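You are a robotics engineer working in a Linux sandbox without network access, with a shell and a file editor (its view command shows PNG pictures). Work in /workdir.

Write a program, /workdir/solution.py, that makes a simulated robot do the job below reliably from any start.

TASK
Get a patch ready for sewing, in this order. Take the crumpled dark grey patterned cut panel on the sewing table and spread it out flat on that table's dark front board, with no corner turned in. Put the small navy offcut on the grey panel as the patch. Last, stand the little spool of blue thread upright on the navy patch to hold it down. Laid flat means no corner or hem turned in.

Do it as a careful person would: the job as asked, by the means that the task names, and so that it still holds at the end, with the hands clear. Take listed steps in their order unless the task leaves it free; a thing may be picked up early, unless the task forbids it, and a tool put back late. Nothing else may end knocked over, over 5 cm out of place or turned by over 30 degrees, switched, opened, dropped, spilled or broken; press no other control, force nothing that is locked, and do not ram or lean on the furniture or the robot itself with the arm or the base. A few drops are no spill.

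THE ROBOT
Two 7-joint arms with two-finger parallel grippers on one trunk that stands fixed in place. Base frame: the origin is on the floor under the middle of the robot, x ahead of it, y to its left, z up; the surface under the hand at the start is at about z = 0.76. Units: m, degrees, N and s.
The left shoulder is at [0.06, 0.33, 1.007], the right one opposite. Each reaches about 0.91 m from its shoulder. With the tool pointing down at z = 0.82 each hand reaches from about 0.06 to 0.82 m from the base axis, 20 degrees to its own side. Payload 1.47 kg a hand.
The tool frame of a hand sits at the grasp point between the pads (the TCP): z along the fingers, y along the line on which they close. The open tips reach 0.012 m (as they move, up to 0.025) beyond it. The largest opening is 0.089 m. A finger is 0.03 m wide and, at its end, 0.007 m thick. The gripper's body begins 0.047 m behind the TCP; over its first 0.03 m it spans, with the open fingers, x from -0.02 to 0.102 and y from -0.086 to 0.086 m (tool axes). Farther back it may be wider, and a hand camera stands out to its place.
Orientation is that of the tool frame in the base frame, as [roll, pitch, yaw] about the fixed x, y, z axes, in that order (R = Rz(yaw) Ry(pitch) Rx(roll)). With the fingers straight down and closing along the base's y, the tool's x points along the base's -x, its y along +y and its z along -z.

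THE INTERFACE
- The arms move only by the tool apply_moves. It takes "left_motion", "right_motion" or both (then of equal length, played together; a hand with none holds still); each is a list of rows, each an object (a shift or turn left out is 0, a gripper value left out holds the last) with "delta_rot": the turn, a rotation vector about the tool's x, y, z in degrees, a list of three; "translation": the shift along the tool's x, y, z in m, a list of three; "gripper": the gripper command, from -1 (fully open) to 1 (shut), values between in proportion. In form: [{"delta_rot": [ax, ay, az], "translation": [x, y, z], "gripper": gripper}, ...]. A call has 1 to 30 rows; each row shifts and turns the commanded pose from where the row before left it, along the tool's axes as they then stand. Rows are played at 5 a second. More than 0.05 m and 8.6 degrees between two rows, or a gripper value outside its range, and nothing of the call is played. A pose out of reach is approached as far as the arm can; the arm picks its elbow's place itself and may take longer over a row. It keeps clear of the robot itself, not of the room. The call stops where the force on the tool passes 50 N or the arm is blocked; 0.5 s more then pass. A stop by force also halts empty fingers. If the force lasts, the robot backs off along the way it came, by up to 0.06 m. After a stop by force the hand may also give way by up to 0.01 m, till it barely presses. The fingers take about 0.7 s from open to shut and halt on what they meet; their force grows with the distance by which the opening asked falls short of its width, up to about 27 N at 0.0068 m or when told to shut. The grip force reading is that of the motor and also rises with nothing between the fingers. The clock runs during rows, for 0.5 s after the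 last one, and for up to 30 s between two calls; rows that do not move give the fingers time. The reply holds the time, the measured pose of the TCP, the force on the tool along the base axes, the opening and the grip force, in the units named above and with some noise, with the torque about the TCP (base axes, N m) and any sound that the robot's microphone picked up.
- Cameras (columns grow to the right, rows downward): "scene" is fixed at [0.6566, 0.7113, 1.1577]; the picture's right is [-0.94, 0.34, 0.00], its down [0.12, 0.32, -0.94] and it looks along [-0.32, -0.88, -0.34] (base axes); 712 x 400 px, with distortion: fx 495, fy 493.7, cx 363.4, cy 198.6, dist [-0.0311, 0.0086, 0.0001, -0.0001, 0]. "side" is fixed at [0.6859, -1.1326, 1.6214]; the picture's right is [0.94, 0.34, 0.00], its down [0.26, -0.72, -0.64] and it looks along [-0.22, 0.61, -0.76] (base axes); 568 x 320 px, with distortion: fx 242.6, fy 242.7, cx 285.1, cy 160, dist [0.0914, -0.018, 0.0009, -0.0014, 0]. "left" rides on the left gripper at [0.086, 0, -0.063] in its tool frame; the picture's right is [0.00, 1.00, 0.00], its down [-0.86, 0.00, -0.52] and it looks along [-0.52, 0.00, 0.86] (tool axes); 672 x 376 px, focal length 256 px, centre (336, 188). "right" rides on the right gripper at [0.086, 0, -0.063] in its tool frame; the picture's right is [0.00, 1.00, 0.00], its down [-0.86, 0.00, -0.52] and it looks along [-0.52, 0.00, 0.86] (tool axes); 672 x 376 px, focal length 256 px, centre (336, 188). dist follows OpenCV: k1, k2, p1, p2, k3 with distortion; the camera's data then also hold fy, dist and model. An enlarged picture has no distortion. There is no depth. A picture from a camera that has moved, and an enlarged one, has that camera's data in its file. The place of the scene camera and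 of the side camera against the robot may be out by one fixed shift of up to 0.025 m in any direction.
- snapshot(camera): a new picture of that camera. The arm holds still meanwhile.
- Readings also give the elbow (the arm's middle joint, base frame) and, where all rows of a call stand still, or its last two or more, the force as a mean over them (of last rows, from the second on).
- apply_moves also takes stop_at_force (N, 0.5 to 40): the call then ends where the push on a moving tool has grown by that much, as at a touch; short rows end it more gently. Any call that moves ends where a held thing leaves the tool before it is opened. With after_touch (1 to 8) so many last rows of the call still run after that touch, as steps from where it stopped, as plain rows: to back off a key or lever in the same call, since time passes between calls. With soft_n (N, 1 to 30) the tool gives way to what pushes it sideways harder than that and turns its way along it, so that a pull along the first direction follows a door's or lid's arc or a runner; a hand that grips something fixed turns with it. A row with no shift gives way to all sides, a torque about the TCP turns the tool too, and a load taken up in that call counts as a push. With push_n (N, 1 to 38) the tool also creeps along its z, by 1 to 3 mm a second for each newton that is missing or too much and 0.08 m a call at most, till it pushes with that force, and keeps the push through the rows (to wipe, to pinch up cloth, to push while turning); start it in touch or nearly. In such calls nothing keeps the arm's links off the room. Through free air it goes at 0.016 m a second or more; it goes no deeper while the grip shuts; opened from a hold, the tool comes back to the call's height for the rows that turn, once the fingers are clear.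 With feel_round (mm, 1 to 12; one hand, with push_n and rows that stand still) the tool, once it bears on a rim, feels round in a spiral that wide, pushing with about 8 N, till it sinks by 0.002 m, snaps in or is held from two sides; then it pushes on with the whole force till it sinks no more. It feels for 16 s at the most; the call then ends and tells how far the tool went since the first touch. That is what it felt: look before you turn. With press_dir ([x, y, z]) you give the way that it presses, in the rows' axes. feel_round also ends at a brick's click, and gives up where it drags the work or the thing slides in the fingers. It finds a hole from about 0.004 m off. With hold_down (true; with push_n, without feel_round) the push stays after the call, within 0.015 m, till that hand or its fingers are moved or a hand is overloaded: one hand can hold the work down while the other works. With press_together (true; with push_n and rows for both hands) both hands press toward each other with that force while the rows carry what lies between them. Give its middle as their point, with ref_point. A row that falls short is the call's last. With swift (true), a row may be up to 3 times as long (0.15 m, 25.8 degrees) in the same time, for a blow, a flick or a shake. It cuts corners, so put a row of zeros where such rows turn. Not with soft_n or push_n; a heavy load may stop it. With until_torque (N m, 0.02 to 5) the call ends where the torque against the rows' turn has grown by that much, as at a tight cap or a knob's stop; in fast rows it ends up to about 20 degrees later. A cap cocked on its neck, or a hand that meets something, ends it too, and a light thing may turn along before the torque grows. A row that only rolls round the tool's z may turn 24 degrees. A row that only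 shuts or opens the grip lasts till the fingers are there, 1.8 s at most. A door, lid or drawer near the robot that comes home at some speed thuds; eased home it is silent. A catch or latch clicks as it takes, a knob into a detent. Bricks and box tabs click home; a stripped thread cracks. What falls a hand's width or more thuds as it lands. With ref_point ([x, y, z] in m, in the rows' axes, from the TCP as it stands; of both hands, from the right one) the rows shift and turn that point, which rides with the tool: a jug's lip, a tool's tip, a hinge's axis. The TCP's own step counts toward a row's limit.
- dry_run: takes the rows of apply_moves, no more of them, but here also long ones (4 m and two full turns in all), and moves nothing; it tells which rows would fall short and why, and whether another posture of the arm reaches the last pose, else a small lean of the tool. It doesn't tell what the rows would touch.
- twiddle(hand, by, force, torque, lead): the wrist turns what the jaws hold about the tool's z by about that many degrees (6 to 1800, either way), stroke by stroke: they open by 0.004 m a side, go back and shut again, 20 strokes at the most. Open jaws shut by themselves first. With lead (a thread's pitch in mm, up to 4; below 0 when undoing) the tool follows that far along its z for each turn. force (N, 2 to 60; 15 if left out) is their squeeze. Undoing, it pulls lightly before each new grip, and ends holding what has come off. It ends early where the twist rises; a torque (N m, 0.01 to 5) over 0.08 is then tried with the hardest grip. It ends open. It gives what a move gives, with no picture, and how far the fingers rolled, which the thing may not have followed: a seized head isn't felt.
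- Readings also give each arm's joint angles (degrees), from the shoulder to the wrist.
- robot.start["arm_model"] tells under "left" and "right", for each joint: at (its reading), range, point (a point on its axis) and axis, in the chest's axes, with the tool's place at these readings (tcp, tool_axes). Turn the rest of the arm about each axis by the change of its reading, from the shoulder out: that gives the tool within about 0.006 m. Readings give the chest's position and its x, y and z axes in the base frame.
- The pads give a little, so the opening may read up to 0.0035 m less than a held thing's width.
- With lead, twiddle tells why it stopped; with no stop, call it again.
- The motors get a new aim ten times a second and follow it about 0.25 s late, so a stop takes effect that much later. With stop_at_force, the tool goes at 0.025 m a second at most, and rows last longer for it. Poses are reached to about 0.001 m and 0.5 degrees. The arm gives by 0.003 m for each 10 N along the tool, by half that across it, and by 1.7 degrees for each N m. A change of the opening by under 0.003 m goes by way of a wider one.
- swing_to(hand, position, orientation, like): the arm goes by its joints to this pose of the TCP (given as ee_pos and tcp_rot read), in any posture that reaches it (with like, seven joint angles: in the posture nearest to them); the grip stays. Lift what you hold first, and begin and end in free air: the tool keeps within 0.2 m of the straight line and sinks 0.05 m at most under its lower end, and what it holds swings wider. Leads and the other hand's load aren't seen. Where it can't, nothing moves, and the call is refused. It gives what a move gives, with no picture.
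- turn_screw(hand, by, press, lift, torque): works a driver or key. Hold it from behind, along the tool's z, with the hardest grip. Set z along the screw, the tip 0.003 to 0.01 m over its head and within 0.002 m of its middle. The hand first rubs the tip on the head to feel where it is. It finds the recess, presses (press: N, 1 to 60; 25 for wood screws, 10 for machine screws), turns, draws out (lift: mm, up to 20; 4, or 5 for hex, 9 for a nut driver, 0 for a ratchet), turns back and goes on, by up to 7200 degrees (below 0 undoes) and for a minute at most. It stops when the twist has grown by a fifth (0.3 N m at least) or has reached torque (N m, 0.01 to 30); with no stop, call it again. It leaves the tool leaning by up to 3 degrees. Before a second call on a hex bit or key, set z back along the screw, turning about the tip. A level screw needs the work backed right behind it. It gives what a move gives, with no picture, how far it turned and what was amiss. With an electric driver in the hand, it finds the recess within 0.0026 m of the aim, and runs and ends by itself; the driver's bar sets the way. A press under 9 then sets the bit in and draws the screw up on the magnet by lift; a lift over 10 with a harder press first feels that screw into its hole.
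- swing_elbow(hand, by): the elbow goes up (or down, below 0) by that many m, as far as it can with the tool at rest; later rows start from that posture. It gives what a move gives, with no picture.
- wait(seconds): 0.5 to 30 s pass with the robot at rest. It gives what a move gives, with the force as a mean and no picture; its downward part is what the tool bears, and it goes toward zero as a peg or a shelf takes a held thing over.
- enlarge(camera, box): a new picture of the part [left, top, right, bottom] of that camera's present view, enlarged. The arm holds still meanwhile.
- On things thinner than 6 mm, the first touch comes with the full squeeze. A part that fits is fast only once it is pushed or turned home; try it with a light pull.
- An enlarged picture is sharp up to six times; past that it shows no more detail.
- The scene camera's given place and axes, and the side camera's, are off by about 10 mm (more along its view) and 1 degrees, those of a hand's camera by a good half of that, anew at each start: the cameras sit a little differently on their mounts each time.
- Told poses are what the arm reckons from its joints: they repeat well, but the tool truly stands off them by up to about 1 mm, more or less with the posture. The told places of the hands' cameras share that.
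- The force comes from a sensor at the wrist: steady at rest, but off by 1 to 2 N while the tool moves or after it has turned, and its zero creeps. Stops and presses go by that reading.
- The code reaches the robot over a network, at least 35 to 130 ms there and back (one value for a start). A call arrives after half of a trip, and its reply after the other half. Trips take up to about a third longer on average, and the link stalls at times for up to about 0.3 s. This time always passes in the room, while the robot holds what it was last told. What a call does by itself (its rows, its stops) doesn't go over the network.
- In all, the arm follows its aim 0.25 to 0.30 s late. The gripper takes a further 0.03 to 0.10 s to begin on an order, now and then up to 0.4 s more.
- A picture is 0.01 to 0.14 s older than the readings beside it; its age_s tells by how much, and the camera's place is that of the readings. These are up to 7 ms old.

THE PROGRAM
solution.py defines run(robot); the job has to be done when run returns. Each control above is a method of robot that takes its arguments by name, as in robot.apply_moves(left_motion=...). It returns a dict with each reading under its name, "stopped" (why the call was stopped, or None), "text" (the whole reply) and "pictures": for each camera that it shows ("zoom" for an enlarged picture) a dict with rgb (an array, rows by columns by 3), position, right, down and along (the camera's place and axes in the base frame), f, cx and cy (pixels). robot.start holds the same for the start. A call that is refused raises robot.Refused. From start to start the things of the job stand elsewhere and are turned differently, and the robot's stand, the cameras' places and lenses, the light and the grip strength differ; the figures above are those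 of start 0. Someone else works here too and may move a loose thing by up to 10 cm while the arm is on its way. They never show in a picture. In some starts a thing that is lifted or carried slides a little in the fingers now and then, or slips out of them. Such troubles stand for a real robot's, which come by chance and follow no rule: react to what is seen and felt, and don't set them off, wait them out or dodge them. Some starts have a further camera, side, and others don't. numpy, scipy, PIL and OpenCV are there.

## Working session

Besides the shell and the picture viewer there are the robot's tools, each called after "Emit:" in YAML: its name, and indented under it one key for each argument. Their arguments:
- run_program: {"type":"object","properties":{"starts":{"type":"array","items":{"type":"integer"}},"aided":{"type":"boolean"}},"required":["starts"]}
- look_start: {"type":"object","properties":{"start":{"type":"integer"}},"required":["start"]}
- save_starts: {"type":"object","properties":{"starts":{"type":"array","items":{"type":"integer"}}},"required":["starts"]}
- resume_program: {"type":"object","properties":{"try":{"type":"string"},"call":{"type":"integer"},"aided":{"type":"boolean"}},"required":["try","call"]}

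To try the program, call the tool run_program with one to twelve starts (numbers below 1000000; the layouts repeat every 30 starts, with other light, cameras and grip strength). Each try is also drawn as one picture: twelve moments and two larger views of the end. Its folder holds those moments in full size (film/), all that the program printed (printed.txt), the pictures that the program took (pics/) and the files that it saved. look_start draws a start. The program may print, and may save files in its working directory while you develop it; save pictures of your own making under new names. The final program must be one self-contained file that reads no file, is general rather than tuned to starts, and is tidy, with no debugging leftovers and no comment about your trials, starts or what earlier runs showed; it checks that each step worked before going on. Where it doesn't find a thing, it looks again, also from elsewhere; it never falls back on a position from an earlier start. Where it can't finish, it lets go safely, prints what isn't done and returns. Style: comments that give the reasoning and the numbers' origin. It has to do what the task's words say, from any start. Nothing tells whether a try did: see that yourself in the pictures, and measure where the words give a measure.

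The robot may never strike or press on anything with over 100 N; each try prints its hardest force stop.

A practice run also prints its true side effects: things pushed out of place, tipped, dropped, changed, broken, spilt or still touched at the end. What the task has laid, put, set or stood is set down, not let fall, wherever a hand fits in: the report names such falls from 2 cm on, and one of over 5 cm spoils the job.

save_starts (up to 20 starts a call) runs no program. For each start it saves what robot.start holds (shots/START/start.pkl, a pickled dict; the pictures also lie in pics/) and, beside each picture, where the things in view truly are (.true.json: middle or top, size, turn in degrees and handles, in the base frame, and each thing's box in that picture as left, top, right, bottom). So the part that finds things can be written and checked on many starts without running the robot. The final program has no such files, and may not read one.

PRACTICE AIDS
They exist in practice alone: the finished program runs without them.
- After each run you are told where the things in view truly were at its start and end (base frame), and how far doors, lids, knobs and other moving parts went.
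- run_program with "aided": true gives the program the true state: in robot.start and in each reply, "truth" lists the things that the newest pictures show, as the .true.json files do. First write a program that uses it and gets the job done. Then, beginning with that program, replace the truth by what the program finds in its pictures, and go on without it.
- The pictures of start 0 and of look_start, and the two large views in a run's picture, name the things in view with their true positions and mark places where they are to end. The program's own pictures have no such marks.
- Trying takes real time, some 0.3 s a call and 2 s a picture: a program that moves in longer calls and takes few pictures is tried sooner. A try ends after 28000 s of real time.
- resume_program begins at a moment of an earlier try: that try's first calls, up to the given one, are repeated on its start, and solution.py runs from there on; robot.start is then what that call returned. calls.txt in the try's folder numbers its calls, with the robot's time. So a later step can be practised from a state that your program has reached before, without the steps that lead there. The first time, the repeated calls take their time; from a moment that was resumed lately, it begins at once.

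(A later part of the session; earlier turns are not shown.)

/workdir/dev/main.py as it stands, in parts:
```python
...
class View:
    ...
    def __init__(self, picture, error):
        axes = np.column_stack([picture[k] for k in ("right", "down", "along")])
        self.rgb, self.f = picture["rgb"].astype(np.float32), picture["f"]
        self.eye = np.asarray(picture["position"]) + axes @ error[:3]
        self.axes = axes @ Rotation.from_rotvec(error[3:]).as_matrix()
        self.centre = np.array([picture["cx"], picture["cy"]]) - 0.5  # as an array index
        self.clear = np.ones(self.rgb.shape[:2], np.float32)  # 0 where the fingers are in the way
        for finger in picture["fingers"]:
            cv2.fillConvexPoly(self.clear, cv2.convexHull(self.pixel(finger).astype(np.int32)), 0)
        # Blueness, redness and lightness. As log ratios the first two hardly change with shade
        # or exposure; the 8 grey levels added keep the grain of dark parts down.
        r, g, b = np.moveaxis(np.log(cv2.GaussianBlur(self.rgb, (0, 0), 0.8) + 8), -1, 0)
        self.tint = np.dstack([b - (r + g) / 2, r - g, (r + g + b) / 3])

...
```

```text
truly, parts that move: left needle tension knob turns from 0 (shut) to 180 (open) degrees: 90 at the start, 90 to 90 on the way, 90 at the end; middle needle tension knob turns from 0 (shut) to 180 (open) degrees: 90 at the start, 90 to 90 on the way, 90 at the end; oil filler lid turns from 0 (shut) to 110 (open) degrees: -0 at the start, -0 to -0 on the way, -0 at the end; foot pressure knob turns from 0 (shut) to 180 (open) degrees: 90 at the start, 90 to 90 on the way, 90 at the end; right needle tension knob turns from 0 (shut) to 180 (open) degrees: 90 at the start, 90 to 90 on the way, 90 at the end; spreader tension knob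 turns from 0 (shut) to 180 (open) degrees: 90 at the start, 90 to 90 on the way, 90 at the end; looper tension knob turns from 0 (shut) to 180 (open) degrees: 90 at the start, 90 to 90 on the way, 90 at the end; looper cover door turns from 0 (shut) to 80 (open) degrees: -0 at the start, -0 to -0 on the way, -0 at the end
Done: the panel lies flat on the board, the patch on it, and the spool stands on the patch.

start 2038: the program ran to its end; ended at 136 s after 90 calls; force stops 0; side effects: none; picture: runs/022_start2038/film.png
truly, at the start (base frame, m): grey cut panel middle [0.582, 0.181, 0.769], its own corners [[0.505, 0.232, 0.76], [0.5, 0.13, 0.76], [0.653, 0.134, 0.76], [0.665, 0.215, 0.761]], 59% lying open; dark front board top [0.355, -0.36, 0.76], turned -90.0 degrees; navy offcut middle [0.38, -0.242, 0.761], its own corners [[0.341, -0.214, 0.76], [0.349, -0.273, 0.761], [0.418, -0.271, 0.76], [0.41, -0.213, 0.767]], 100% lying open; thread spool middle [0.298, -0.168, 0.781], turned -160.0 degrees; left needle tension knob middle [0.608, -0.403, 1.031], turned to 90.0 degrees (shut 0.0, open 180.0); oil filler lid middle [0.686, -0.285, 1.058], turned to -0.0 degrees (shut 0.0, open 110.0); middle needle tension knob middle [0.608, -0.425, 0.979], turned to 90.0 degrees (shut 0.0, open 180.0); pair of shorts middle [0.64, 0.036, 0.773], its own corners (two of the hem, then the upper outer ends) [[0.463, 0.15, 0.762], [0.476, -0.105, 0.763], [0.81, -0.028, 0.792], [0.812, 0.124, 0.778]], the middle of its top edge [0.807, 0.046, 0.768], 67% lying open; phone middle [0.605, -0.224, 0.818], turned 90.0 degrees; phone connector middle [0.553, 0.251, 0.763], turned -90.0 degrees; right needle tension knob middle [0.614, -0.445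, 0.936], turned to 90.0 degrees (shut 0.0, open 180.0); needle bar middle [0.688, -0.152, 0.883], slid to 0.0 (shut 0.0, open 0.018); small printed cut panel middle [0.685, 0.107, 0.768], its own corners [[0.616, 0.161, 0.791], [0.602, 0.056, 0.76], [0.755, 0.064, 0.761], [0.756, 0.187, 0.773]], 60% lying open; thread spool middle [0.305, -0.382, 0.781], turned -90.0 degrees; presser foot middle [0.697, -0.152, 0.853], slid to -0.0 (shut 0.0, open 0.008); looper cover door middle [0.626, -0.346, 0.812], turned to -0.0 degrees (shut 0.0, open 80.0)
truly, at the end (base frame, m): grey cut panel middle [0.342, 0.125, 0.761], its own corners [[0.245, 0.183, 0.76], [0.274, 0.039, 0.762], [0.437, 0.068, 0.763], [0.408, 0.209, 0.76]], 100% lying open; dark front board top [0.355, -0.36, 0.76], turned -90.0 degrees; navy offcut middle [0.343, 0.123, 0.762], its own corners [[0.303, 0.149, 0.763], [0.312, 0.091, 0.762], [0.381, 0.096, 0.761], [0.373, 0.155, 0.761]], 100% lying open; thread spool middle [0.342, 0.12, 0.783], turned -153.0 degrees; phone connector middle [0.553, 0.251, 0.763], turned -89.0 degrees; pair of shorts middle [0.64, 0.036, 0.773], its own corners (two of the hem, then the upper outer ends) [[0.462, 0.149, 0.762], [0.476, -0.105, 0.763], [0.81, -0.028, 0.792], [0.812, 0.124, 0.778]], the middle of its top edge [0.807, 0.046, 0.768], 68% lying open; large thread cone middle [0.687, 0.352, 1.004], turned -90.0 degrees; red cut panel middle [0.621, 0.446, 0.77], its own corners [[0.538, 0.49, 0.76], [0.552, 0.322, 0.76], [0.689, 0.412, 0.796], [0.701, 0.545, 0.76]], 54% lying open; small printed cut panel middle [0.685, 0.109, 0.767], its own corners [[0.605, 0.179, 0.762], [0.602, 0.056, 0.76], [0.755, 0.064, 0.761], [0.758, 0.186, 0.774]], 64% lying open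; charging cable middle [0.709, 0.247, 0.796]; narrow printed cut panel middle [0.731, 0.009, 0.77], its own corners [[0.653, 0.082, 0.769], [0.68, -0.062, 0.785], [0.805, -0.039, 0.791], [0.782, 0.067, 0.783]], 57% lying open; mottled offcut middle [0.704, 0.362, 0.772], its own corners [[0.639, 0.395, 0.76], [0.637, 0.326, 0.766], [0.757, 0.326, 0.795], [0.759, 0.422, 0.762]], 54% lying open; phone middle [0.605, -0.224, 0.818], turned 90.0 degrees
truly, parts that move: left needle tension knob turns from 0 (shut) to 180 (open) degrees: 90 at the start, 90 to 90 on the way, 90 at the end; oil filler lid turns from 0 (shut) to 110 (open) degrees: -0 at the start, -0 to -0 on the way, -0 at the end; middle needle tension knob turns from 0 (shut) to 180 (open) degrees: 90 at the start, 90 to 90 on the way, 90 at the end; right needle tension knob turns from 0 (shut) to 180 (open) degrees: 90 at the start, 90 to 90 on the way, 90 at the end; needle bar slides from 0 (shut) to 18 (open) mm: 0 at the start, 0 to 0 on the way, 0 at the end; presser foot slides from 0 (shut) to 8 (open) mm: -0 at the start, -0 to -0 on the way, -0 at the end; looper cover door turns from 0 (shut) to 80 (open) degrees: -0 at the start, -0 to -0 on the way, -0 at the end; spreader tension knob turns from 0 (shut) to 180 (open) degrees: 90 at the start, 90 to 90 on the way, 90 at the end
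Done: the panel lies flat on the board, the patch on it, and the spool stands on the patch.

start 2029: the program ran to its end; ended at 159 s after 108 calls; force stops 0; side effects: none; picture: runs/022_start2029/film.png
truly, at the start (base frame, m): grey cut panel middle [0.632, 0.131, 0.769], its own corners [[0.555, 0.182, 0.76], [0.55, 0.08, 0.76], [0.703, 0.084, 0.76], [0.715, 0.165, 0.761]], 59% lying open; dark front board top [0.405, -0.41, 0.76], turned -90.0 degrees; navy offcut middle [0.43, -0.292, 0.761], its own corners [[0.391, -0.264, 0.76], [0.399, -0.323, 0.761], [0.468, -0.321, 0.76], [0.46, -0.263, 0.767]], 100% lying open; thread spool middle [0.49, 0.177, 0.781], turned -88.0 degrees; thread spool middle [0.355, -0.168, 0.781], turned -90.0 degrees; phone middle [0.655, -0.274, 0.818], turned 90.0 degrees; phone connector middle [0.603, 0.201, 0.763], turned -90.0 degrees; foot pressure knob middle [0.752, -0.199, 1.074], turned to 90.0 degrees (shut 0.0, open 180.0); large thread cone middle [0.737, 0.302, 1.004], turned -90.0 degrees; needle bar middle [0.738, -0.202, 0.883], slid to 0.0 (shut 0.0, open 0.018); oil filler lid middle [0.736, -0.335, 1.058], turned to -0.0 degrees (shut 0.0, open 110.0); left needle tension knob middle [0.658, -0.453, 1.031], turned to 90.0 degrees (shut 0.0, open 180.0); presser foot middle [0.747, -0.202, 0.853], slid to -0.0 (shut 0.0, open 0.008); middle needle tension knob middle [0.658, -0.475, 0.979], turned to 90.0 degrees (shut 0.0, open 180.0); looper cover door middle [0.676, -0.396, 0.812], turned to -0.0 degrees (shut 0.0, open 80.0); folded steel cover middle [0.643, -0.378, 0.764], turned -90.0 degrees
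truly, at the end (base frame, m): grey cut panel middle [0.395, 0.072, 0.761], its own corners [[0.297, 0.128, 0.76], [0.328, -0.015, 0.762], [0.49, 0.016, 0.763], [0.46, 0.156, 0.76]], 100% lying open; dark front board top [0.405, -0.41, 0.76], turned -90.0 degrees; navy offcut middle [0.397, 0.068, 0.762], its own corners [[0.358, 0.096, 0.763], [0.366, 0.037, 0.762], [0.435, 0.04, 0.762], [0.428, 0.099, 0.763]], 100% lying open; thread spool middle [0.397, 0.068, 0.783], turned -88.0 degrees; phone connector middle [0.603, 0.201, 0.763], turned -89.0 degrees; thread spool middle [0.355, -0.168, 0.781], turned -90.0 degrees; pair of shorts middle [0.69, -0.014, 0.773], its own corners (two of the hem, then the upper outer ends) [[0.512, 0.1, 0.762], [0.525, -0.155, 0.763], [0.86, -0.078, 0.792], [0.862, 0.074, 0.778]], the middle of its top edge [0.857, -0.004, 0.768], 68% lying open; small printed cut panel middle [0.735, 0.059, 0.767], its own corners [[0.655, 0.129, 0.764], [0.652, 0.006, 0.76], [0.805, 0.014, 0.761], [0.808, 0.136, 0.774]], 64% lying open; large thread cone middle [0.737, 0.302, 1.004], turned -90.0 degrees; charging cable middle [0.759, 0.197, 0.796]; red cut panel middle [0.671, 0.396, 0.77], its own corners [[0.588, 0.44, 0.76], [0.602, 0.272, 0.76], [0.739, 0.361, 0.796], [0.751, 0.495, 0.76]], 54% lying open; narrow printed cut panel middle [0.781, -0.041, 0.77], its own corners [[0.703, 0.032, 0.769], [0.73, -0.112, 0.785], [0.855, -0.089, 0.791], [0.832, 0.017, 0.783]], 57% lying open; phone middle [0.655, -0.274, 0.818], turned 90.0 degrees
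truly, parts that move: foot pressure knob turns from 0 (shut) to 180 (open) degrees: 90 at the start, 90 to 90 on the way, 90 at the end; needle bar slides from 0 (shut) to 18 (open) mm: 0 at the start, 0 to 0 on the way, 0 at the end; oil filler lid turns from 0 (shut) to 110 (open) degrees: -0 at the start, -0 to -0 on the way, -0 at the end; left needle tension knob turns from 0 (shut) to 180 (open) degrees: 90 at the start, 90 to 90 on the way, 90 at the end; presser foot slides from 0 (shut) to 8 (open) mm: -0 at the start, -0 to -0 on the way, -0 at the end; middle needle tension knob turns from 0 (shut) to 180 (open) degrees: 90 at the start, 90 to 90 on the way, 90 at the end; looper cover door turns from 0 (shut) to 80 (open) degrees: -0 at the start, -0 to -0 on the way, -0 at the end; right needle tension knob turns from 0 (shut) to 180 (open) degrees: 90 at the start, 90 to 90 on the way, 90 at the end
Done: the panel lies flat on the board, the patch on it, and the spool stands on the patch.

start 2013: the program ran to its end; ended at 133 s after 95 calls; force stops 0; side effects: none; picture: runs/022_start2013/film.png
truly, at the start (base frame, m): grey cut panel middle [0.582, 0.131, 0.769], its own corners [[0.505, 0.182, 0.76], [0.5, 0.08, 0.76], [0.653, 0.084, 0.76], [0.665, 0.165, 0.761]], 59% lying open; dark front board top [0.355, -0.41, 0.76], turned -90.0 degrees; navy offcut middle [0.38, -0.292, 0.761], its own corners [[0.341, -0.264, 0.76], [0.349, -0.323, 0.761], [0.418, -0.321, 0.76], [0.41, -0.263, 0.767]], 100% lying open; thread spool middle [0.368, -0.223, 0.781], turned -114.0 degrees; left needle tension knob middle [0.608, -0.453, 1.031], turned to 90.0 degrees (shut 0.0, open 180.0); oil filler lid middle [0.686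, -0.335, 1.058], turned to -0.0 degrees (shut 0.0, open 110.0); thread spool middle [0.305, -0.225, 0.781], turned -90.0 degrees; middle needle tension knob middle [0.608, -0.475, 0.979], turned to 90.0 degrees (shut 0.0, open 180.0); phone middle [0.605, -0.274, 0.818], turned 90.0 degrees; right needle tension knob middle [0.614, -0.495, 0.936], turned to 90.0 degrees (shut 0.0, open 180.0); needle bar middle [0.688, -0.202, 0.883], slid to 0.0 (shut 0.0, open 0.018); phone connector middle [0.553, 0.201, 0.763], turned -90.0 degrees; pair of shorts middle [0.64, -0.014, 0.773], its own corners (two of the hem, then the upper outer ends) [[0.463, 0.1, 0.762], [0.475, -0.155, 0.763], [0.81, -0.078, 0.792], [0.812, 0.074, 0.778]], the middle of its top edge [0.807, -0.004, 0.768], 67% lying open; spreader tension knob middle [0.613, -0.508, 0.889], turned to 90.0 degrees (shut 0.0, open 180.0); presser foot middle [0.697, -0.202, 0.853], slid to -0.0 (shut 0.0, open 0.008); looper cover door middle [0.626, -0.396, 0.812], turned to -0.0 degrees (shut 0.0, open 80.0)
truly, at the end (base frame, m): grey cut panel middle [0.337, 0.072, 0.761], its own corners [[0.241, 0.132, 0.76], [0.266, -0.011, 0.762], [0.429, 0.011, 0.763], [0.405, 0.154, 0.76]], 100% lying open; dark front board top [0.355, -0.41, 0.76], turned -90.0 degrees; navy offcut middle [0.338, 0.074, 0.762], its own corners [[0.299, 0.103, 0.762], [0.306, 0.044, 0.763], [0.375, 0.045, 0.762], [0.367, 0.102, 0.771]], 100% lying open; thread spool middle [0.337, 0.074, 0.783], turned -116.0 degrees; phone connector middle [0.553, 0.201, 0.763], turned -89.0 degrees; pair of shorts middle [0.64, -0.014, 0.773], its own corners (two of the hem, then the upper outer ends) [[0.462, 0.099, 0.762], [0.475, -0.155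, 0.763], [0.81, -0.078, 0.792], [0.812, 0.074, 0.778]], the middle of its top edge [0.807, -0.004, 0.768], 68% lying open; large thread cone middle [0.687, 0.302, 1.004], turned -90.0 degrees; thread spool middle [0.305, -0.225, 0.781], turned -90.0 degrees; red cut panel middle [0.621, 0.396, 0.77], its own corners [[0.538, 0.44, 0.76], [0.552, 0.272, 0.76], [0.689, 0.362, 0.796], [0.701, 0.495, 0.76]], 54% lying open; small printed cut panel middle [0.685, 0.059, 0.767], its own corners [[0.605, 0.129, 0.763], [0.602, 0.006, 0.76], [0.755, 0.014, 0.761], [0.759, 0.136, 0.774]], 64% lying open; charging cable middle [0.709, 0.197, 0.796]; mottled offcut middle [0.704, 0.312, 0.772], its own corners [[0.639, 0.345, 0.76], [0.637, 0.276, 0.766], [0.757, 0.276, 0.795], [0.759, 0.372, 0.762]], 54% lying open; phone middle [0.605, -0.274, 0.818], turned 90.0 degrees
truly, parts that move: left needle tension knob turns from 0 (shut) to 180 (open) degrees: 90 at the start, 90 to 90 on the way, 90 at the end; oil filler lid turns from 0 (shut) to 110 (open) degrees: -0 at the start, -0 to -0 on the way, -0 at the end; middle needle tension knob turns from 0 (shut) to 180 (open) degrees: 90 at the start, 90 to 90 on the way, 90 at the end; right needle tension knob turns from 0 (shut) to 180 (open) degrees: 90 at the start, 90 to 90 on the way, 90 at the end; needle bar slides from 0 (shut) to 18 (open) mm: 0 at the start, 0 to 0 on the way, 0 at the end; spreader tension knob turns from 0 (shut) to 180 (open) degrees: 90 at the start, 90 to 90 on the way, 90 at the end; presser foot slides from 0 (shut) to 8 (open) mm: -0 at the start, -0 to -0 on the way, -0 at the end; looper cover door turns from 0 (shut) to 80 (open) degrees: -0 at the start, -0 to -0 on the way, -0 at the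 end
Done: the panel lies flat on the board, the patch on it, and the spool stands on the patch.

start 2024: the program ran to its end; ended at 147 s after 107 calls; force stops 0; side effects: none; picture: runs/022_start2024/film.png
truly, at the start (base frame, m): grey cut panel middle [0.582, 0.181, 0.769], its own corners [[0.505, 0.232, 0.76], [0.5, 0.13, 0.76], [0.653, 0.134, 0.76], [0.665, 0.215, 0.761]], 59% lying open; dark front board top [0.355, -0.36, 0.76], turned -90.0 degrees; navy offcut middle [0.38, -0.242, 0.761], its own corners [[0.341, -0.214, 0.76], [0.349, -0.273, 0.761], [0.418, -0.271, 0.76], [0.41, -0.213, 0.767]], 100% lying open; thread spool middle [0.268, 0.167, 0.781], turned -129.0 degrees; left needle tension knob middle [0.608, -0.403, 1.031], turned to 90.0 degrees (shut 0.0, open 180.0); thread spool middle [0.305, -0.17, 0.781], turned -90.0 degrees; middle needle tension knob middle [0.608, -0.425, 0.979], turned to 90.0 degrees (shut 0.0, open 180.0); oil filler lid middle [0.686, -0.285, 1.058], turned to -0.0 degrees (shut 0.0, open 110.0); phone middle [0.605, -0.224, 0.818], turned 90.0 degrees; foot pressure knob middle [0.702, -0.149, 1.074], turned to 90.0 degrees (shut 0.0, open 180.0); right needle tension knob middle [0.614, -0.445, 0.936], turned to 90.0 degrees (shut 0.0, open 180.0); large thread cone middle [0.687, 0.352, 1.004], turned -90.0 degrees; phone connector middle [0.553, 0.251, 0.763], turned -90.0 degrees; needle bar middle [0.688, -0.152, 0.883], slid to 0.0 (shut 0.0, open 0.018); looper cover door middle [0.626, -0.346, 0.812], turned to -0.0 degrees (shut 0.0, open 80.0); spreader tension knob middle [0.613, -0.458, 0.889], turned to 90.0 degrees (shut 0.0, open 180.0)
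truly, at the end (base frame, m): grey cut panel middle [0.336, 0.122, 0.761], its own corners [[0.246, 0.192, 0.76], [0.257, 0.047, 0.762], [0.422, 0.053, 0.763], [0.413, 0.197, 0.76]], 100% lying open; dark front board top [0.355, -0.36, 0.76], turned -90.0 degrees; navy offcut middle [0.336, 0.123, 0.762], its own corners [[0.296, 0.15, 0.763], [0.305, 0.092, 0.764], [0.375, 0.096, 0.764], [0.366, 0.155, 0.762]], 100% lying open; thread spool middle [0.335, 0.123, 0.783], turned -131.0 degrees; phone connector middle [0.553, 0.251, 0.763], turned -90.0 degrees; pair of shorts middle [0.64, 0.036, 0.773], its own corners (two of the hem, then the upper outer ends) [[0.461, 0.149, 0.762], [0.476, -0.105, 0.763], [0.81, -0.028, 0.792], [0.812, 0.124, 0.778]], the middle of its top edge [0.807, 0.046, 0.768], 68% lying open; thread spool middle [0.305, -0.17, 0.781], turned -90.0 degrees; large thread cone middle [0.687, 0.352, 1.004], turned -90.0 degrees; red cut panel middle [0.621, 0.446, 0.77], its own corners [[0.538, 0.49, 0.76], [0.552, 0.322, 0.76], [0.689, 0.412, 0.796], [0.701, 0.545, 0.76]], 54% lying open; small printed cut panel middle [0.685, 0.109, 0.767], its own corners [[0.605, 0.178, 0.763], [0.602, 0.056, 0.76], [0.755, 0.064, 0.761], [0.758, 0.186, 0.773]], 64% lying open; charging cable middle [0.709, 0.247, 0.796]; needle bar middle [0.688, -0.152, 0.883], slid to 0.0 (shut 0.0, open 0.018); narrow printed cut panel middle [0.731, 0.009, 0.77], its own corners [[0.653, 0.082, 0.769], [0.68, -0.062, 0.785], [0.805, -0.039, 0.791], [0.782, 0.067, 0.783]], 57% lying open; foot pressure knob middle [0.702, -0.149, 1.074], turned to 90.0 degrees (shut 0.0, open 180.0); presser foot middle [0.697, -0.152, 0.853], slid to -0.0 (shut 0.0, open 0.008); mottled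 offcut middle [0.704, 0.362, 0.772], its own corners [[0.639, 0.395, 0.76], [0.637, 0.326, 0.766], [0.757, 0.326, 0.795], [0.759, 0.422, 0.762]], 54% lying open
truly, parts that move: left needle tension knob turns from 0 (shut) to 180 (open) degrees: 90 at the start, 90 to 90 on the way, 90 at the end; middle needle tension knob turns from 0 (shut) to 180 (open) degrees: 90 at the start, 90 to 90 on the way, 90 at the end; oil filler lid turns from 0 (shut) to 110 (open) degrees: -0 at the start, -0 to -0 on the way, -0 at the end; foot pressure knob turns from 0 (shut) to 180 (open) degrees: 90 at the start, 90 to 90 on the way, 90 at the end; right needle tension knob turns from 0 (shut) to 180 (open) degrees: 90 at the start, 90 to 90 on the way, 90 at the end; needle bar slides from 0 (shut) to 18 (open) mm: 0 at the start, 0 to 0 on the way, 0 at the end; looper cover door turns from 0 (shut) to 80 (open) degrees: -0 at the start, -0 to -0 on the way, -0 at the end; spreader tension knob turns from 0 (shut) to 180 (open) degrees: 90 at the start, 90 to 90 on the way, 90 at the end
Done: the panel lies flat on the board, the patch on it, and the spool stands on the patch.
```

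View /workdir/runs/022_start2021/film.png

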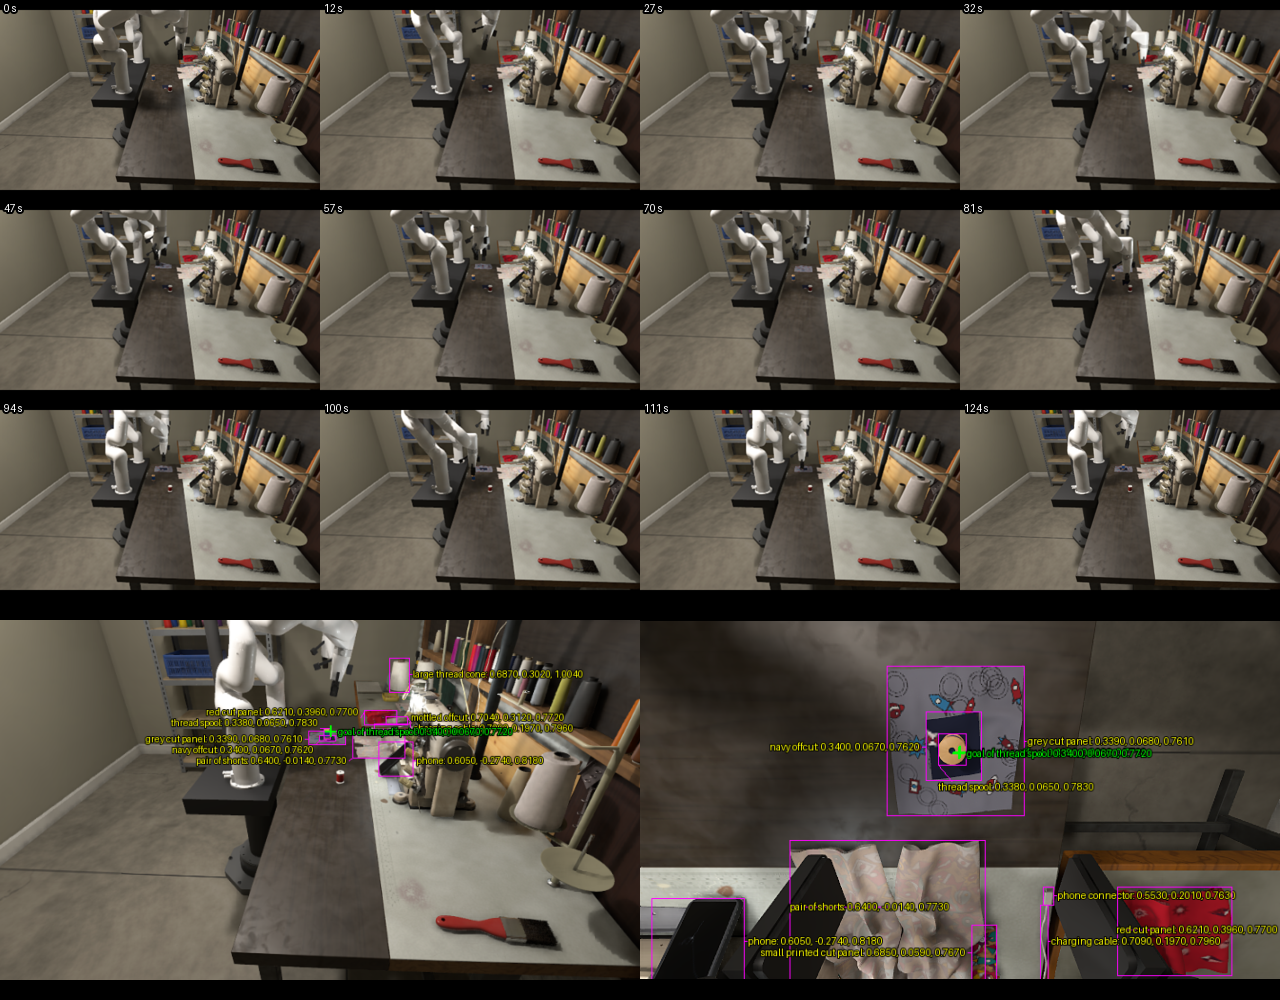

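```bash
cd /workdir; ls runs/022_start2021 runs/022_start2021/pics runs/022_start2021/film; cat dev/crop.py; head -c 1500 runs/022_start2021/calls.txt
```

```text
runs/022_start2021:
calls.txt
film
film.png
pics
printed.txt
solution.py

runs/022_start2021/film:
00_0s.png
01_12s.png
02_27s.png
03_32s.png
04_47s.png
05_57s.png
06_70s.png
07_81s.png
08_94s.png
09_100s.png
10_111s.png
11_124s.png

runs/022_start2021/pics:
000_left.json
000_left.png
000_right.json
000_right.png
000_scene.json
000_scene.png
000_side.json
000_side.png
001_right.json
001_right.png
005_right.json
005_right.png
008_right.json
008_right.png
010_right.json
010_right.png
011_left.json
011_left.png
016_left.json
016_left.png
019_left.json
019_left.png
021_left.json
021_left.png
025_left.json
025_left.png
042_left.json
042_left.png
052_left.json
052_left.png
056_right.json
056_right.png
075_right.json
075_right.png
077_right.json
077_right.png
081_right.json
081_right.png
083_right.json
083_right.png
086_right.json
086_right.png
088_right.json
088_right.png
090_right.json
090_right.png
092_right.json
092_right.png
094_right.json
094_right.png
097_right.json
097_right.png
099_right.json
099_right.png
105_right.json
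105_right.png
107_right.json
107_right.png
import sys; sys.path.insert(0,'/workdir/dev')
from rv import *
import ast
def truth_at(d,call):
    n=0; T=None
    for l in open(d+'/log.txt'):
        m=re.match(r'(\d+) ',l)
        if m: n=int(m[1])
        if n>call: break
        if 'SEE' in l:
            m=re.search(r'(?<!_)spool \[ *([-\d.]+) +([-\d.]+)',l)
            if m: T=[float(m[1]),float(m[2])]
    return T
ims=[]
for a in sys.argv[1:]:
    r,s,ns=a.split(':'); d=f'/workdir/runs/{r}_start{s}'; ns=[int(n) for n in ns.split(',')]
    for n,side,v in views(d):
        if n in ns:
            c=np.append(truth_at(d,n),.778); p=v.pixel(c); h=.05*v.f/((c-v.eye)@v.axes[:,2])
            im=cv2.getRectSubPix(v.rgb.astype(np.uint8),(int(2*h),int(2*h)),tuple(map(float,p)))
            im=cv2.resize(im,(240,240),interpolation=cv2.INTER_CUBIC); cv2.putText(im,f'{s}:{n}',(4,16),0,.6,(255,255,0)); ims.append(im)
while len(ims)%5: ims.append(ims[0]*0)
cv2.imwrite('/tmp/m.png',np.vstack([np.hstack(ims[i:i+5]) for i in range(0,len(ims),5)])[...,::-1])
1 0.1 s snapshot
2 1.5 s apply_moves
3 3.4 s swing_to
4 4.8 s apply_moves
5 4.9 s snapshot
6 7.1 s apply_moves
7 7.3 s snapshot
8 9.3 s apply_moves
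9 9.4 s snapshot
10 10.4 s snapshot
11 12.5 s apply_moves
12 14.3 s swing_to
13 16.6 s apply_moves
14 16.7 s snapshot
15 19.0 s apply_moves
16 19.1 s snapshot
17 21.1 s apply_moves
18 21.2 s snapshot
19 26.9 s apply_moves
20 28.9 s apply_moves
21 29.1 s snapshot
22 30.8 s apply_moves
23 32.2 s apply_moves
24 33.8 s apply_moves
25 40.0 s apply_moves
26 41.0 s apply_moves
27 42.4 s apply_moves
28 44.4 s apply_moves
29 46.6 s apply_moves
30 48.0 s apply_moves
31 52.3 s apply_moves
32 53.9 s apply_moves
33 55.3 s apply_moves
34 55.4 s snapshot
35 57.4 s apply_moves
36 59.2 s apply_moves
37 60.7 s apply_moves
38 61.5 s apply_moves
39 63.9 s apply_moves
40 65.5 s apply_moves
41 67.0 s apply_moves
42 67.0 s snapshot
43 70.0 s apply_moves
44 71.8 s apply_moves
45 71.9 s snapshot
46 73.7 s apply_moves
47 75.1 s apply_moves
48 76.5 s apply_moves
49 78.1 s apply_moves
50 79.2 s apply_moves
51 80.8 s apply_moves
52 83.8 s apply_moves
53 85.6 s apply_moves
54 87.4 s apply_moves
55 88.7 s apply_moves
56 89.9 s apply_moves
57 92.3 s apply_moves
58 93.9 s apply_moves
59 95.3 s apply_moves
60 95.4 s snapshot
61 97.9 s apply_moves
62 98.0 s snapshot
63 99.9 s apply_moves
64 102.5 s apply_moves
65 102.6 s snapshot
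66 104.2 s apply_moves
67 104.3 s snapshot
68 105.6 s apply_moves
69 105.7 s snapshot
70 107.7 s apply_moves
71 107.8 s snapshot
72 108.8
```

```bash
cd /workdir; cat runs/022_start2021/pics/107_right.json; cat > dev/rect.py <<'E'
# rectified crops from a run's saved pictures: rect.py RUN:START:n_cam[,..]:x:y[:half]
import sys,json,glob,cv2,numpy as np
ims=[]
for a in sys.argv[1:]:
    f=a.split(':'); d=f'/workdir/runs/{f[0]}_start{f[1]}/pics/'; c=np.array([float(f[3]),float(f[4])]); h=float(f[5]) if len(f)>5 else .125
    for n in f[2].split(','):
        p=sorted(glob.glob(d+'*.png'))[int(n)] if n.startswith('-') else glob.glob(d+n.zfill(3)+'_*.png')[0]
        j=json.load(open(p[:-3]+'json')); im=cv2.imread(p)
        A=np.column_stack([j[k] for k in('right','down','along')]); N=480
        g=np.linspace(h,-h,N); X,Y=np.meshgrid(c[0]+g,c[1]+g,indexing='ij')
        D=(np.dstack([X,Y,X*0+.762])-j['position'])@A
        px=(np.array([j['cx'],j['cy']])-.5+j['f']*D[...,:2]/D[...,2:]).astype(np.float32)
        o=cv2.remap(im,px,None,cv2.INTER_CUBIC).astype(float)
        o=np.clip(255*(o/np.percentile(o,99))**.8,0,255).astype(np.uint8)
        cv2.putText(o,f[1]+':'+p.split('/')[-1][:-4],(4,16),0,.55,(0,255,255)); ims.append(o)
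while len(ims)%3: ims.append(ims[0]*0)
cv2.imwrite('/tmp/m.png',np.vstack([np.hstack(ims[i:i+3]) for i in range(0,len(ims),3)]))
E
python3 dev/rect.py 022:2021:42,52,75,97,105,107:0.339:0.068
```

```text
{"position": [0.2998, 0.0691, 1.0305], "right": [0.0018, 1.0, 0.0028], "down": [0.9465, -0.0026, 0.3229], "along": [0.323, 0.0021, -0.9465], "f": 256.2, "cx": 336.0, "cy": 188.0, "age_s": 0.023}
```

View /tmp/m.png

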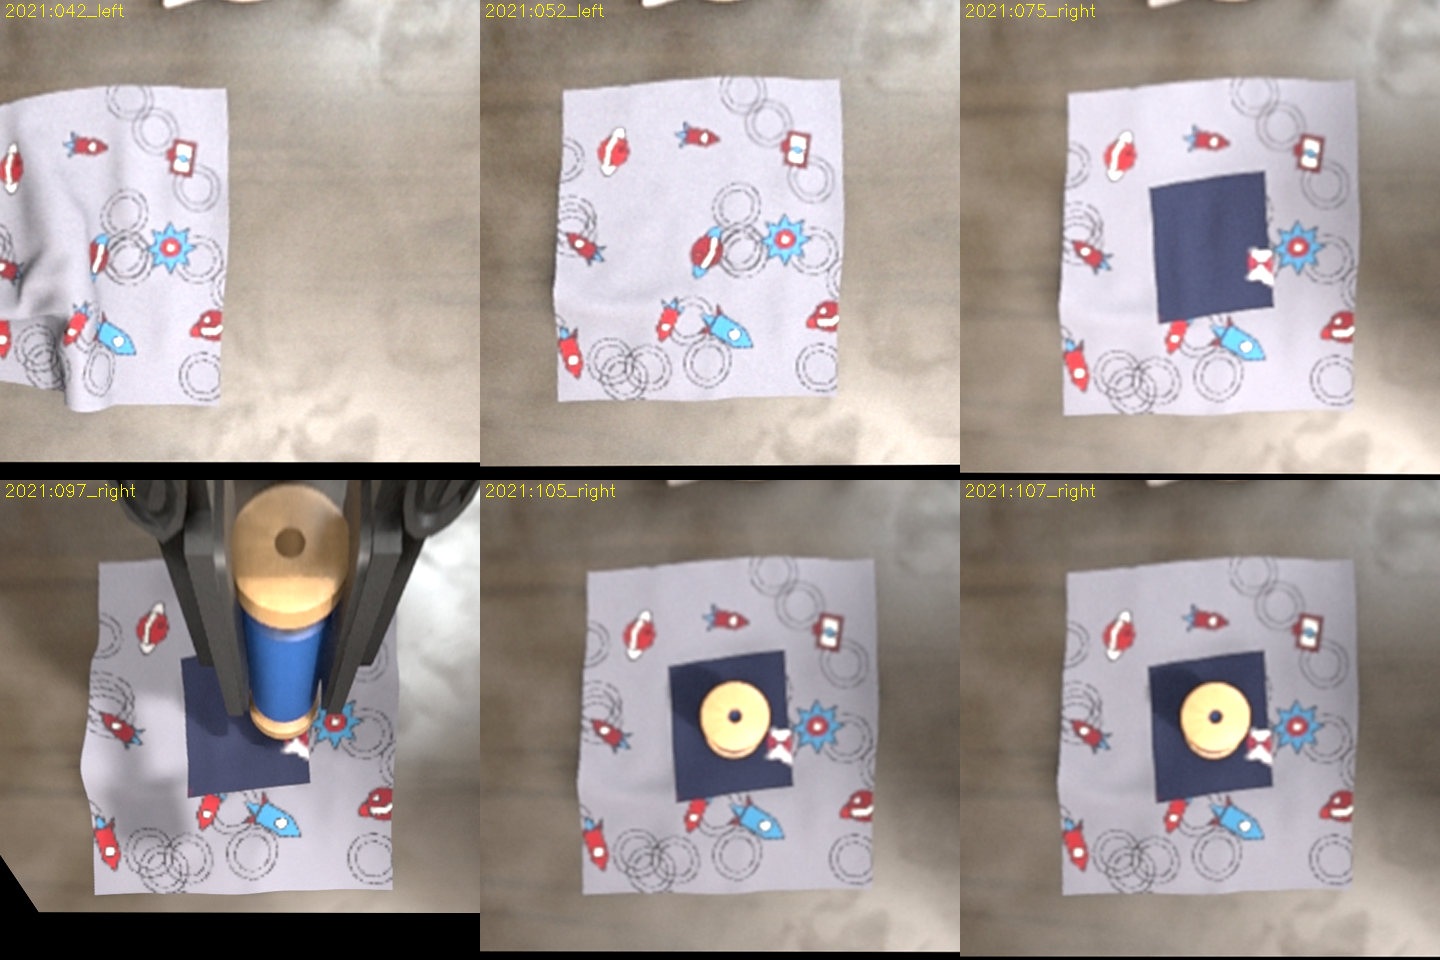

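```bash
cd /workdir; python3 dev/rect.py 022:2010:-1:0.342:0.066 022:2019:-1:0.381:0.017 022:2023:-1:0.388:0.115 022:2030:-1:0.39:0.117 022:2032:-1:0.386:0.121 022:2033:-1:0.34:0.07 022:2037:-1:0.437:0.068 022:2038:-1:0.342:0.125 022:2029:-1:0.395:0.072 022:2013:-1:0.337:0.072 022:2024:-1:0.336:0.122 022:2032:-3:0.386:0.121; python3 -c "
import cv2;i=cv2.imread('/tmp/m.png');cv2.imwrite('/tmp/m.png',cv2.resize(i,None,fx=.8,fy=.8,interpolation=cv2.INTER_AREA))"
```

```text
(no output)
```

View /tmp/m.png

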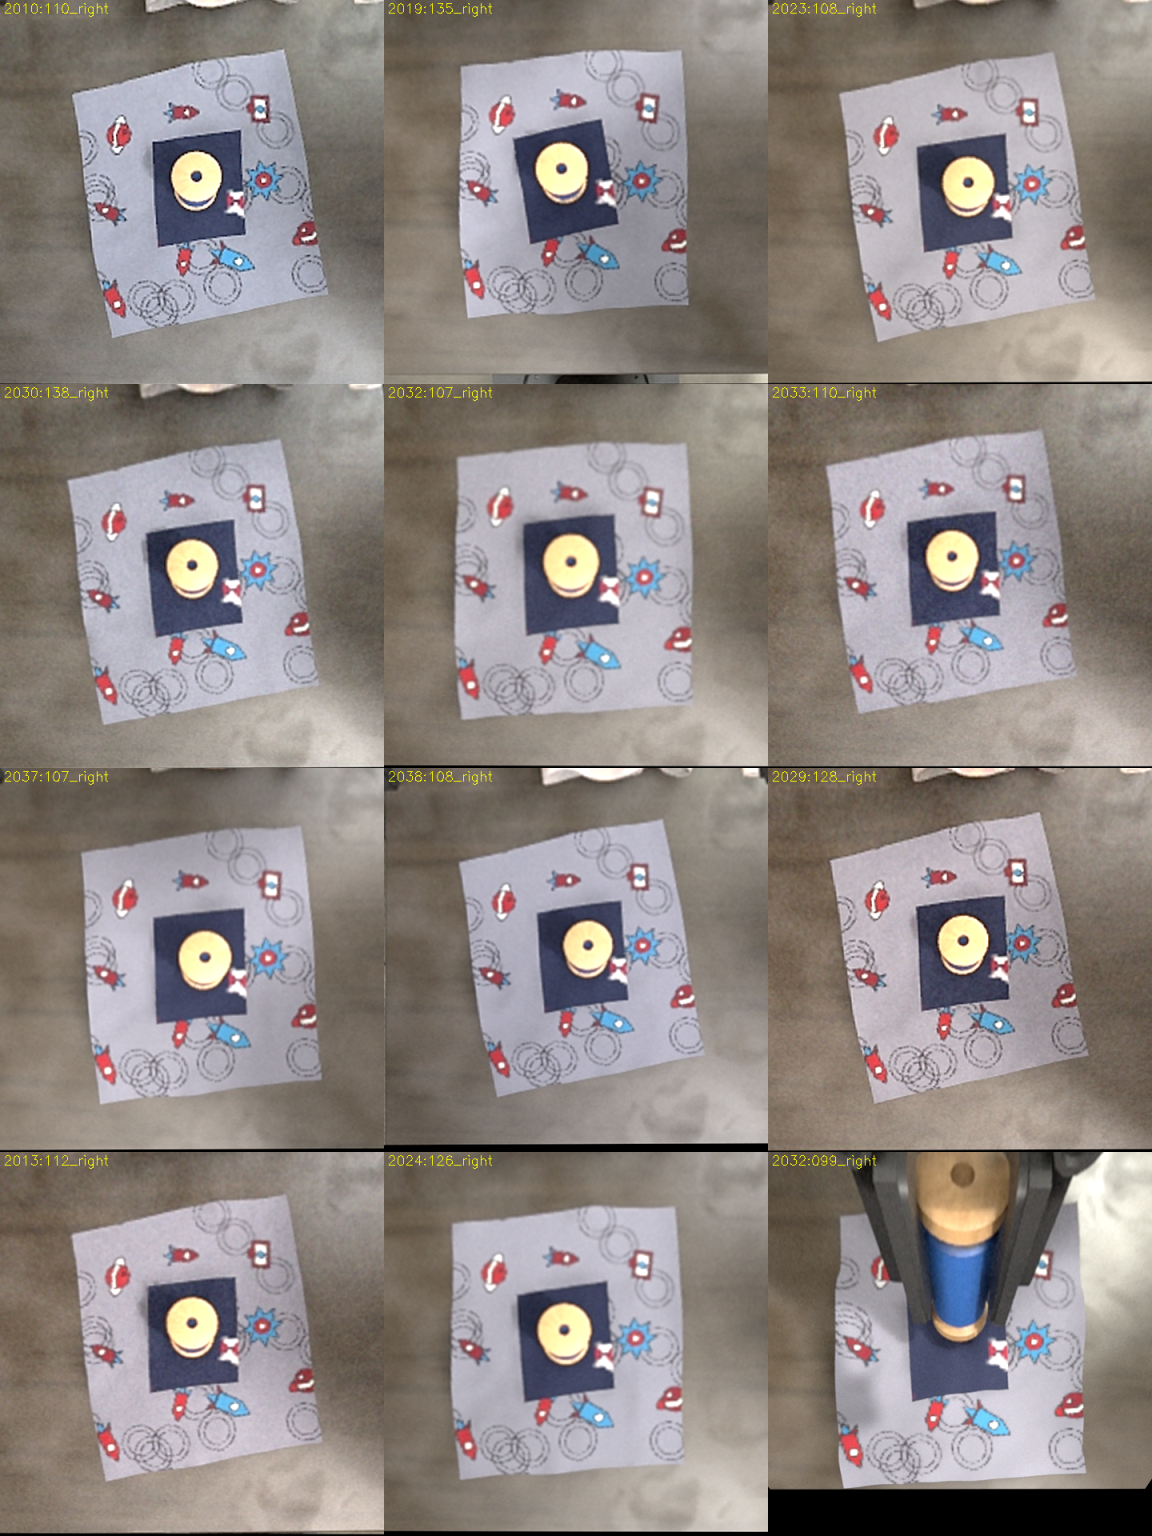

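```bash
cd /workdir; cat > dev/mont.py <<'E'
import sys,json,glob,cv2,numpy as np
ims=[]
for a in sys.argv[1:]:
    r,s,n0=a.split(':')[:3]
    for p in sorted(glob.glob(f'/workdir/runs/{r}_start{s}/pics/*.png')):
        n=int(p.split('/')[-1][:3])
        if n>=int(n0):
            im=cv2.imread(p)[:,130:542]; im=cv2.resize(im,(206,188),interpolation=cv2.INTER_AREA)
            cv2.putText(im,f'{s}:{n}',(4,14),0,.5,(0,255,255)); ims.append(im)
    while len(ims)%7: ims.append(ims[0]*0)
cv2.imwrite('/tmp/m.png',np.vstack([np.hstack(ims[i:i+7]) for i in range(0,len(ims),7)]))
E
python3 dev/mont.py 022:2019:25 022:2030:25; for s in 2010 2019 2021 2023 2030 2032 2033 2037 2038 2029 2013 2024; do echo -n "$s: "; python3 - <<E
import glob,json
print(' '.join(f"{p.split('/')[-1][4]}{json.load(open(p))['position'][2]:.2f}"[:1]+f"{json.load(open(p))['position'][2]*100-76:.0f}" for p in sorted(glob.glob('runs/022_start$s/pics/*.json')) if int(p.split('/')[-1][:3])>21))
E
done
```

```text
2010: l16 l27 l27 r16 r27 r16 r10 r10 r12 r12 r12 r12 r12 r12 r12 r12 r27 r27
2019: l16 l27 l27 r16 r27 r16 r16 r16 r10 r10 r12 r12 r27 r16 r10 r10 r12 r12 r12 r12 r12 r12 r12 r12 r27 r27
2021: l16 l27 l27 r16 r27 r16 r10 r10 r12 r12 r12 r12 r12 r12 r12 r27 r27
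2023: l16 l27 l27 r16 r27 r16 r10 r10 r12 r12 r12 r12 r12 r12 r12 r27 r27
2030: l16 l27 l27 l27 l27 l27 r16 r27 r16 r10 r10 r12 r12 r12 r12 r12 r12 r12 r12 r27 r27
2032: l16 l27 l27 r16 r27 r16 r10 r10 r12 r12 r12 r12 r12 r12 r12 r27 r27
2033: l37 l16 l27 l27 r16 r27 r16 r10 r10 r12 r12 r12 r12 r12 r12 r12 r12 r27 r27
2037: l16 l27 l27 r16 r27 r16 r10 r10 r12 r12 r12 r12 r12 r12 r12 r27 r27
2038: l37 l16 l27 l27 r16 r27 r16 r10 r10 r11 r11 r11 r12 r11 r11 r11 r27 r27
2029: l16 l10 l10 l12 l12 l27 l16 l27 l27 r16 r27 r16 r10 r10 r12 r12 r12 r12 r12 r12 r12 r12 r27 r27
2013: l16 l27 l27 r16 r27 r16 r16 r10 r10 r12 r12 r12 r12 r12 r12 r12 r12 r27 r27
2024: l16 l10 l10 l12 l12 l27 l16 l27 l27 r16 r27 r16 r10 r10 r12 r12 r12 r12 r12 r12 r12 r27 r27
```

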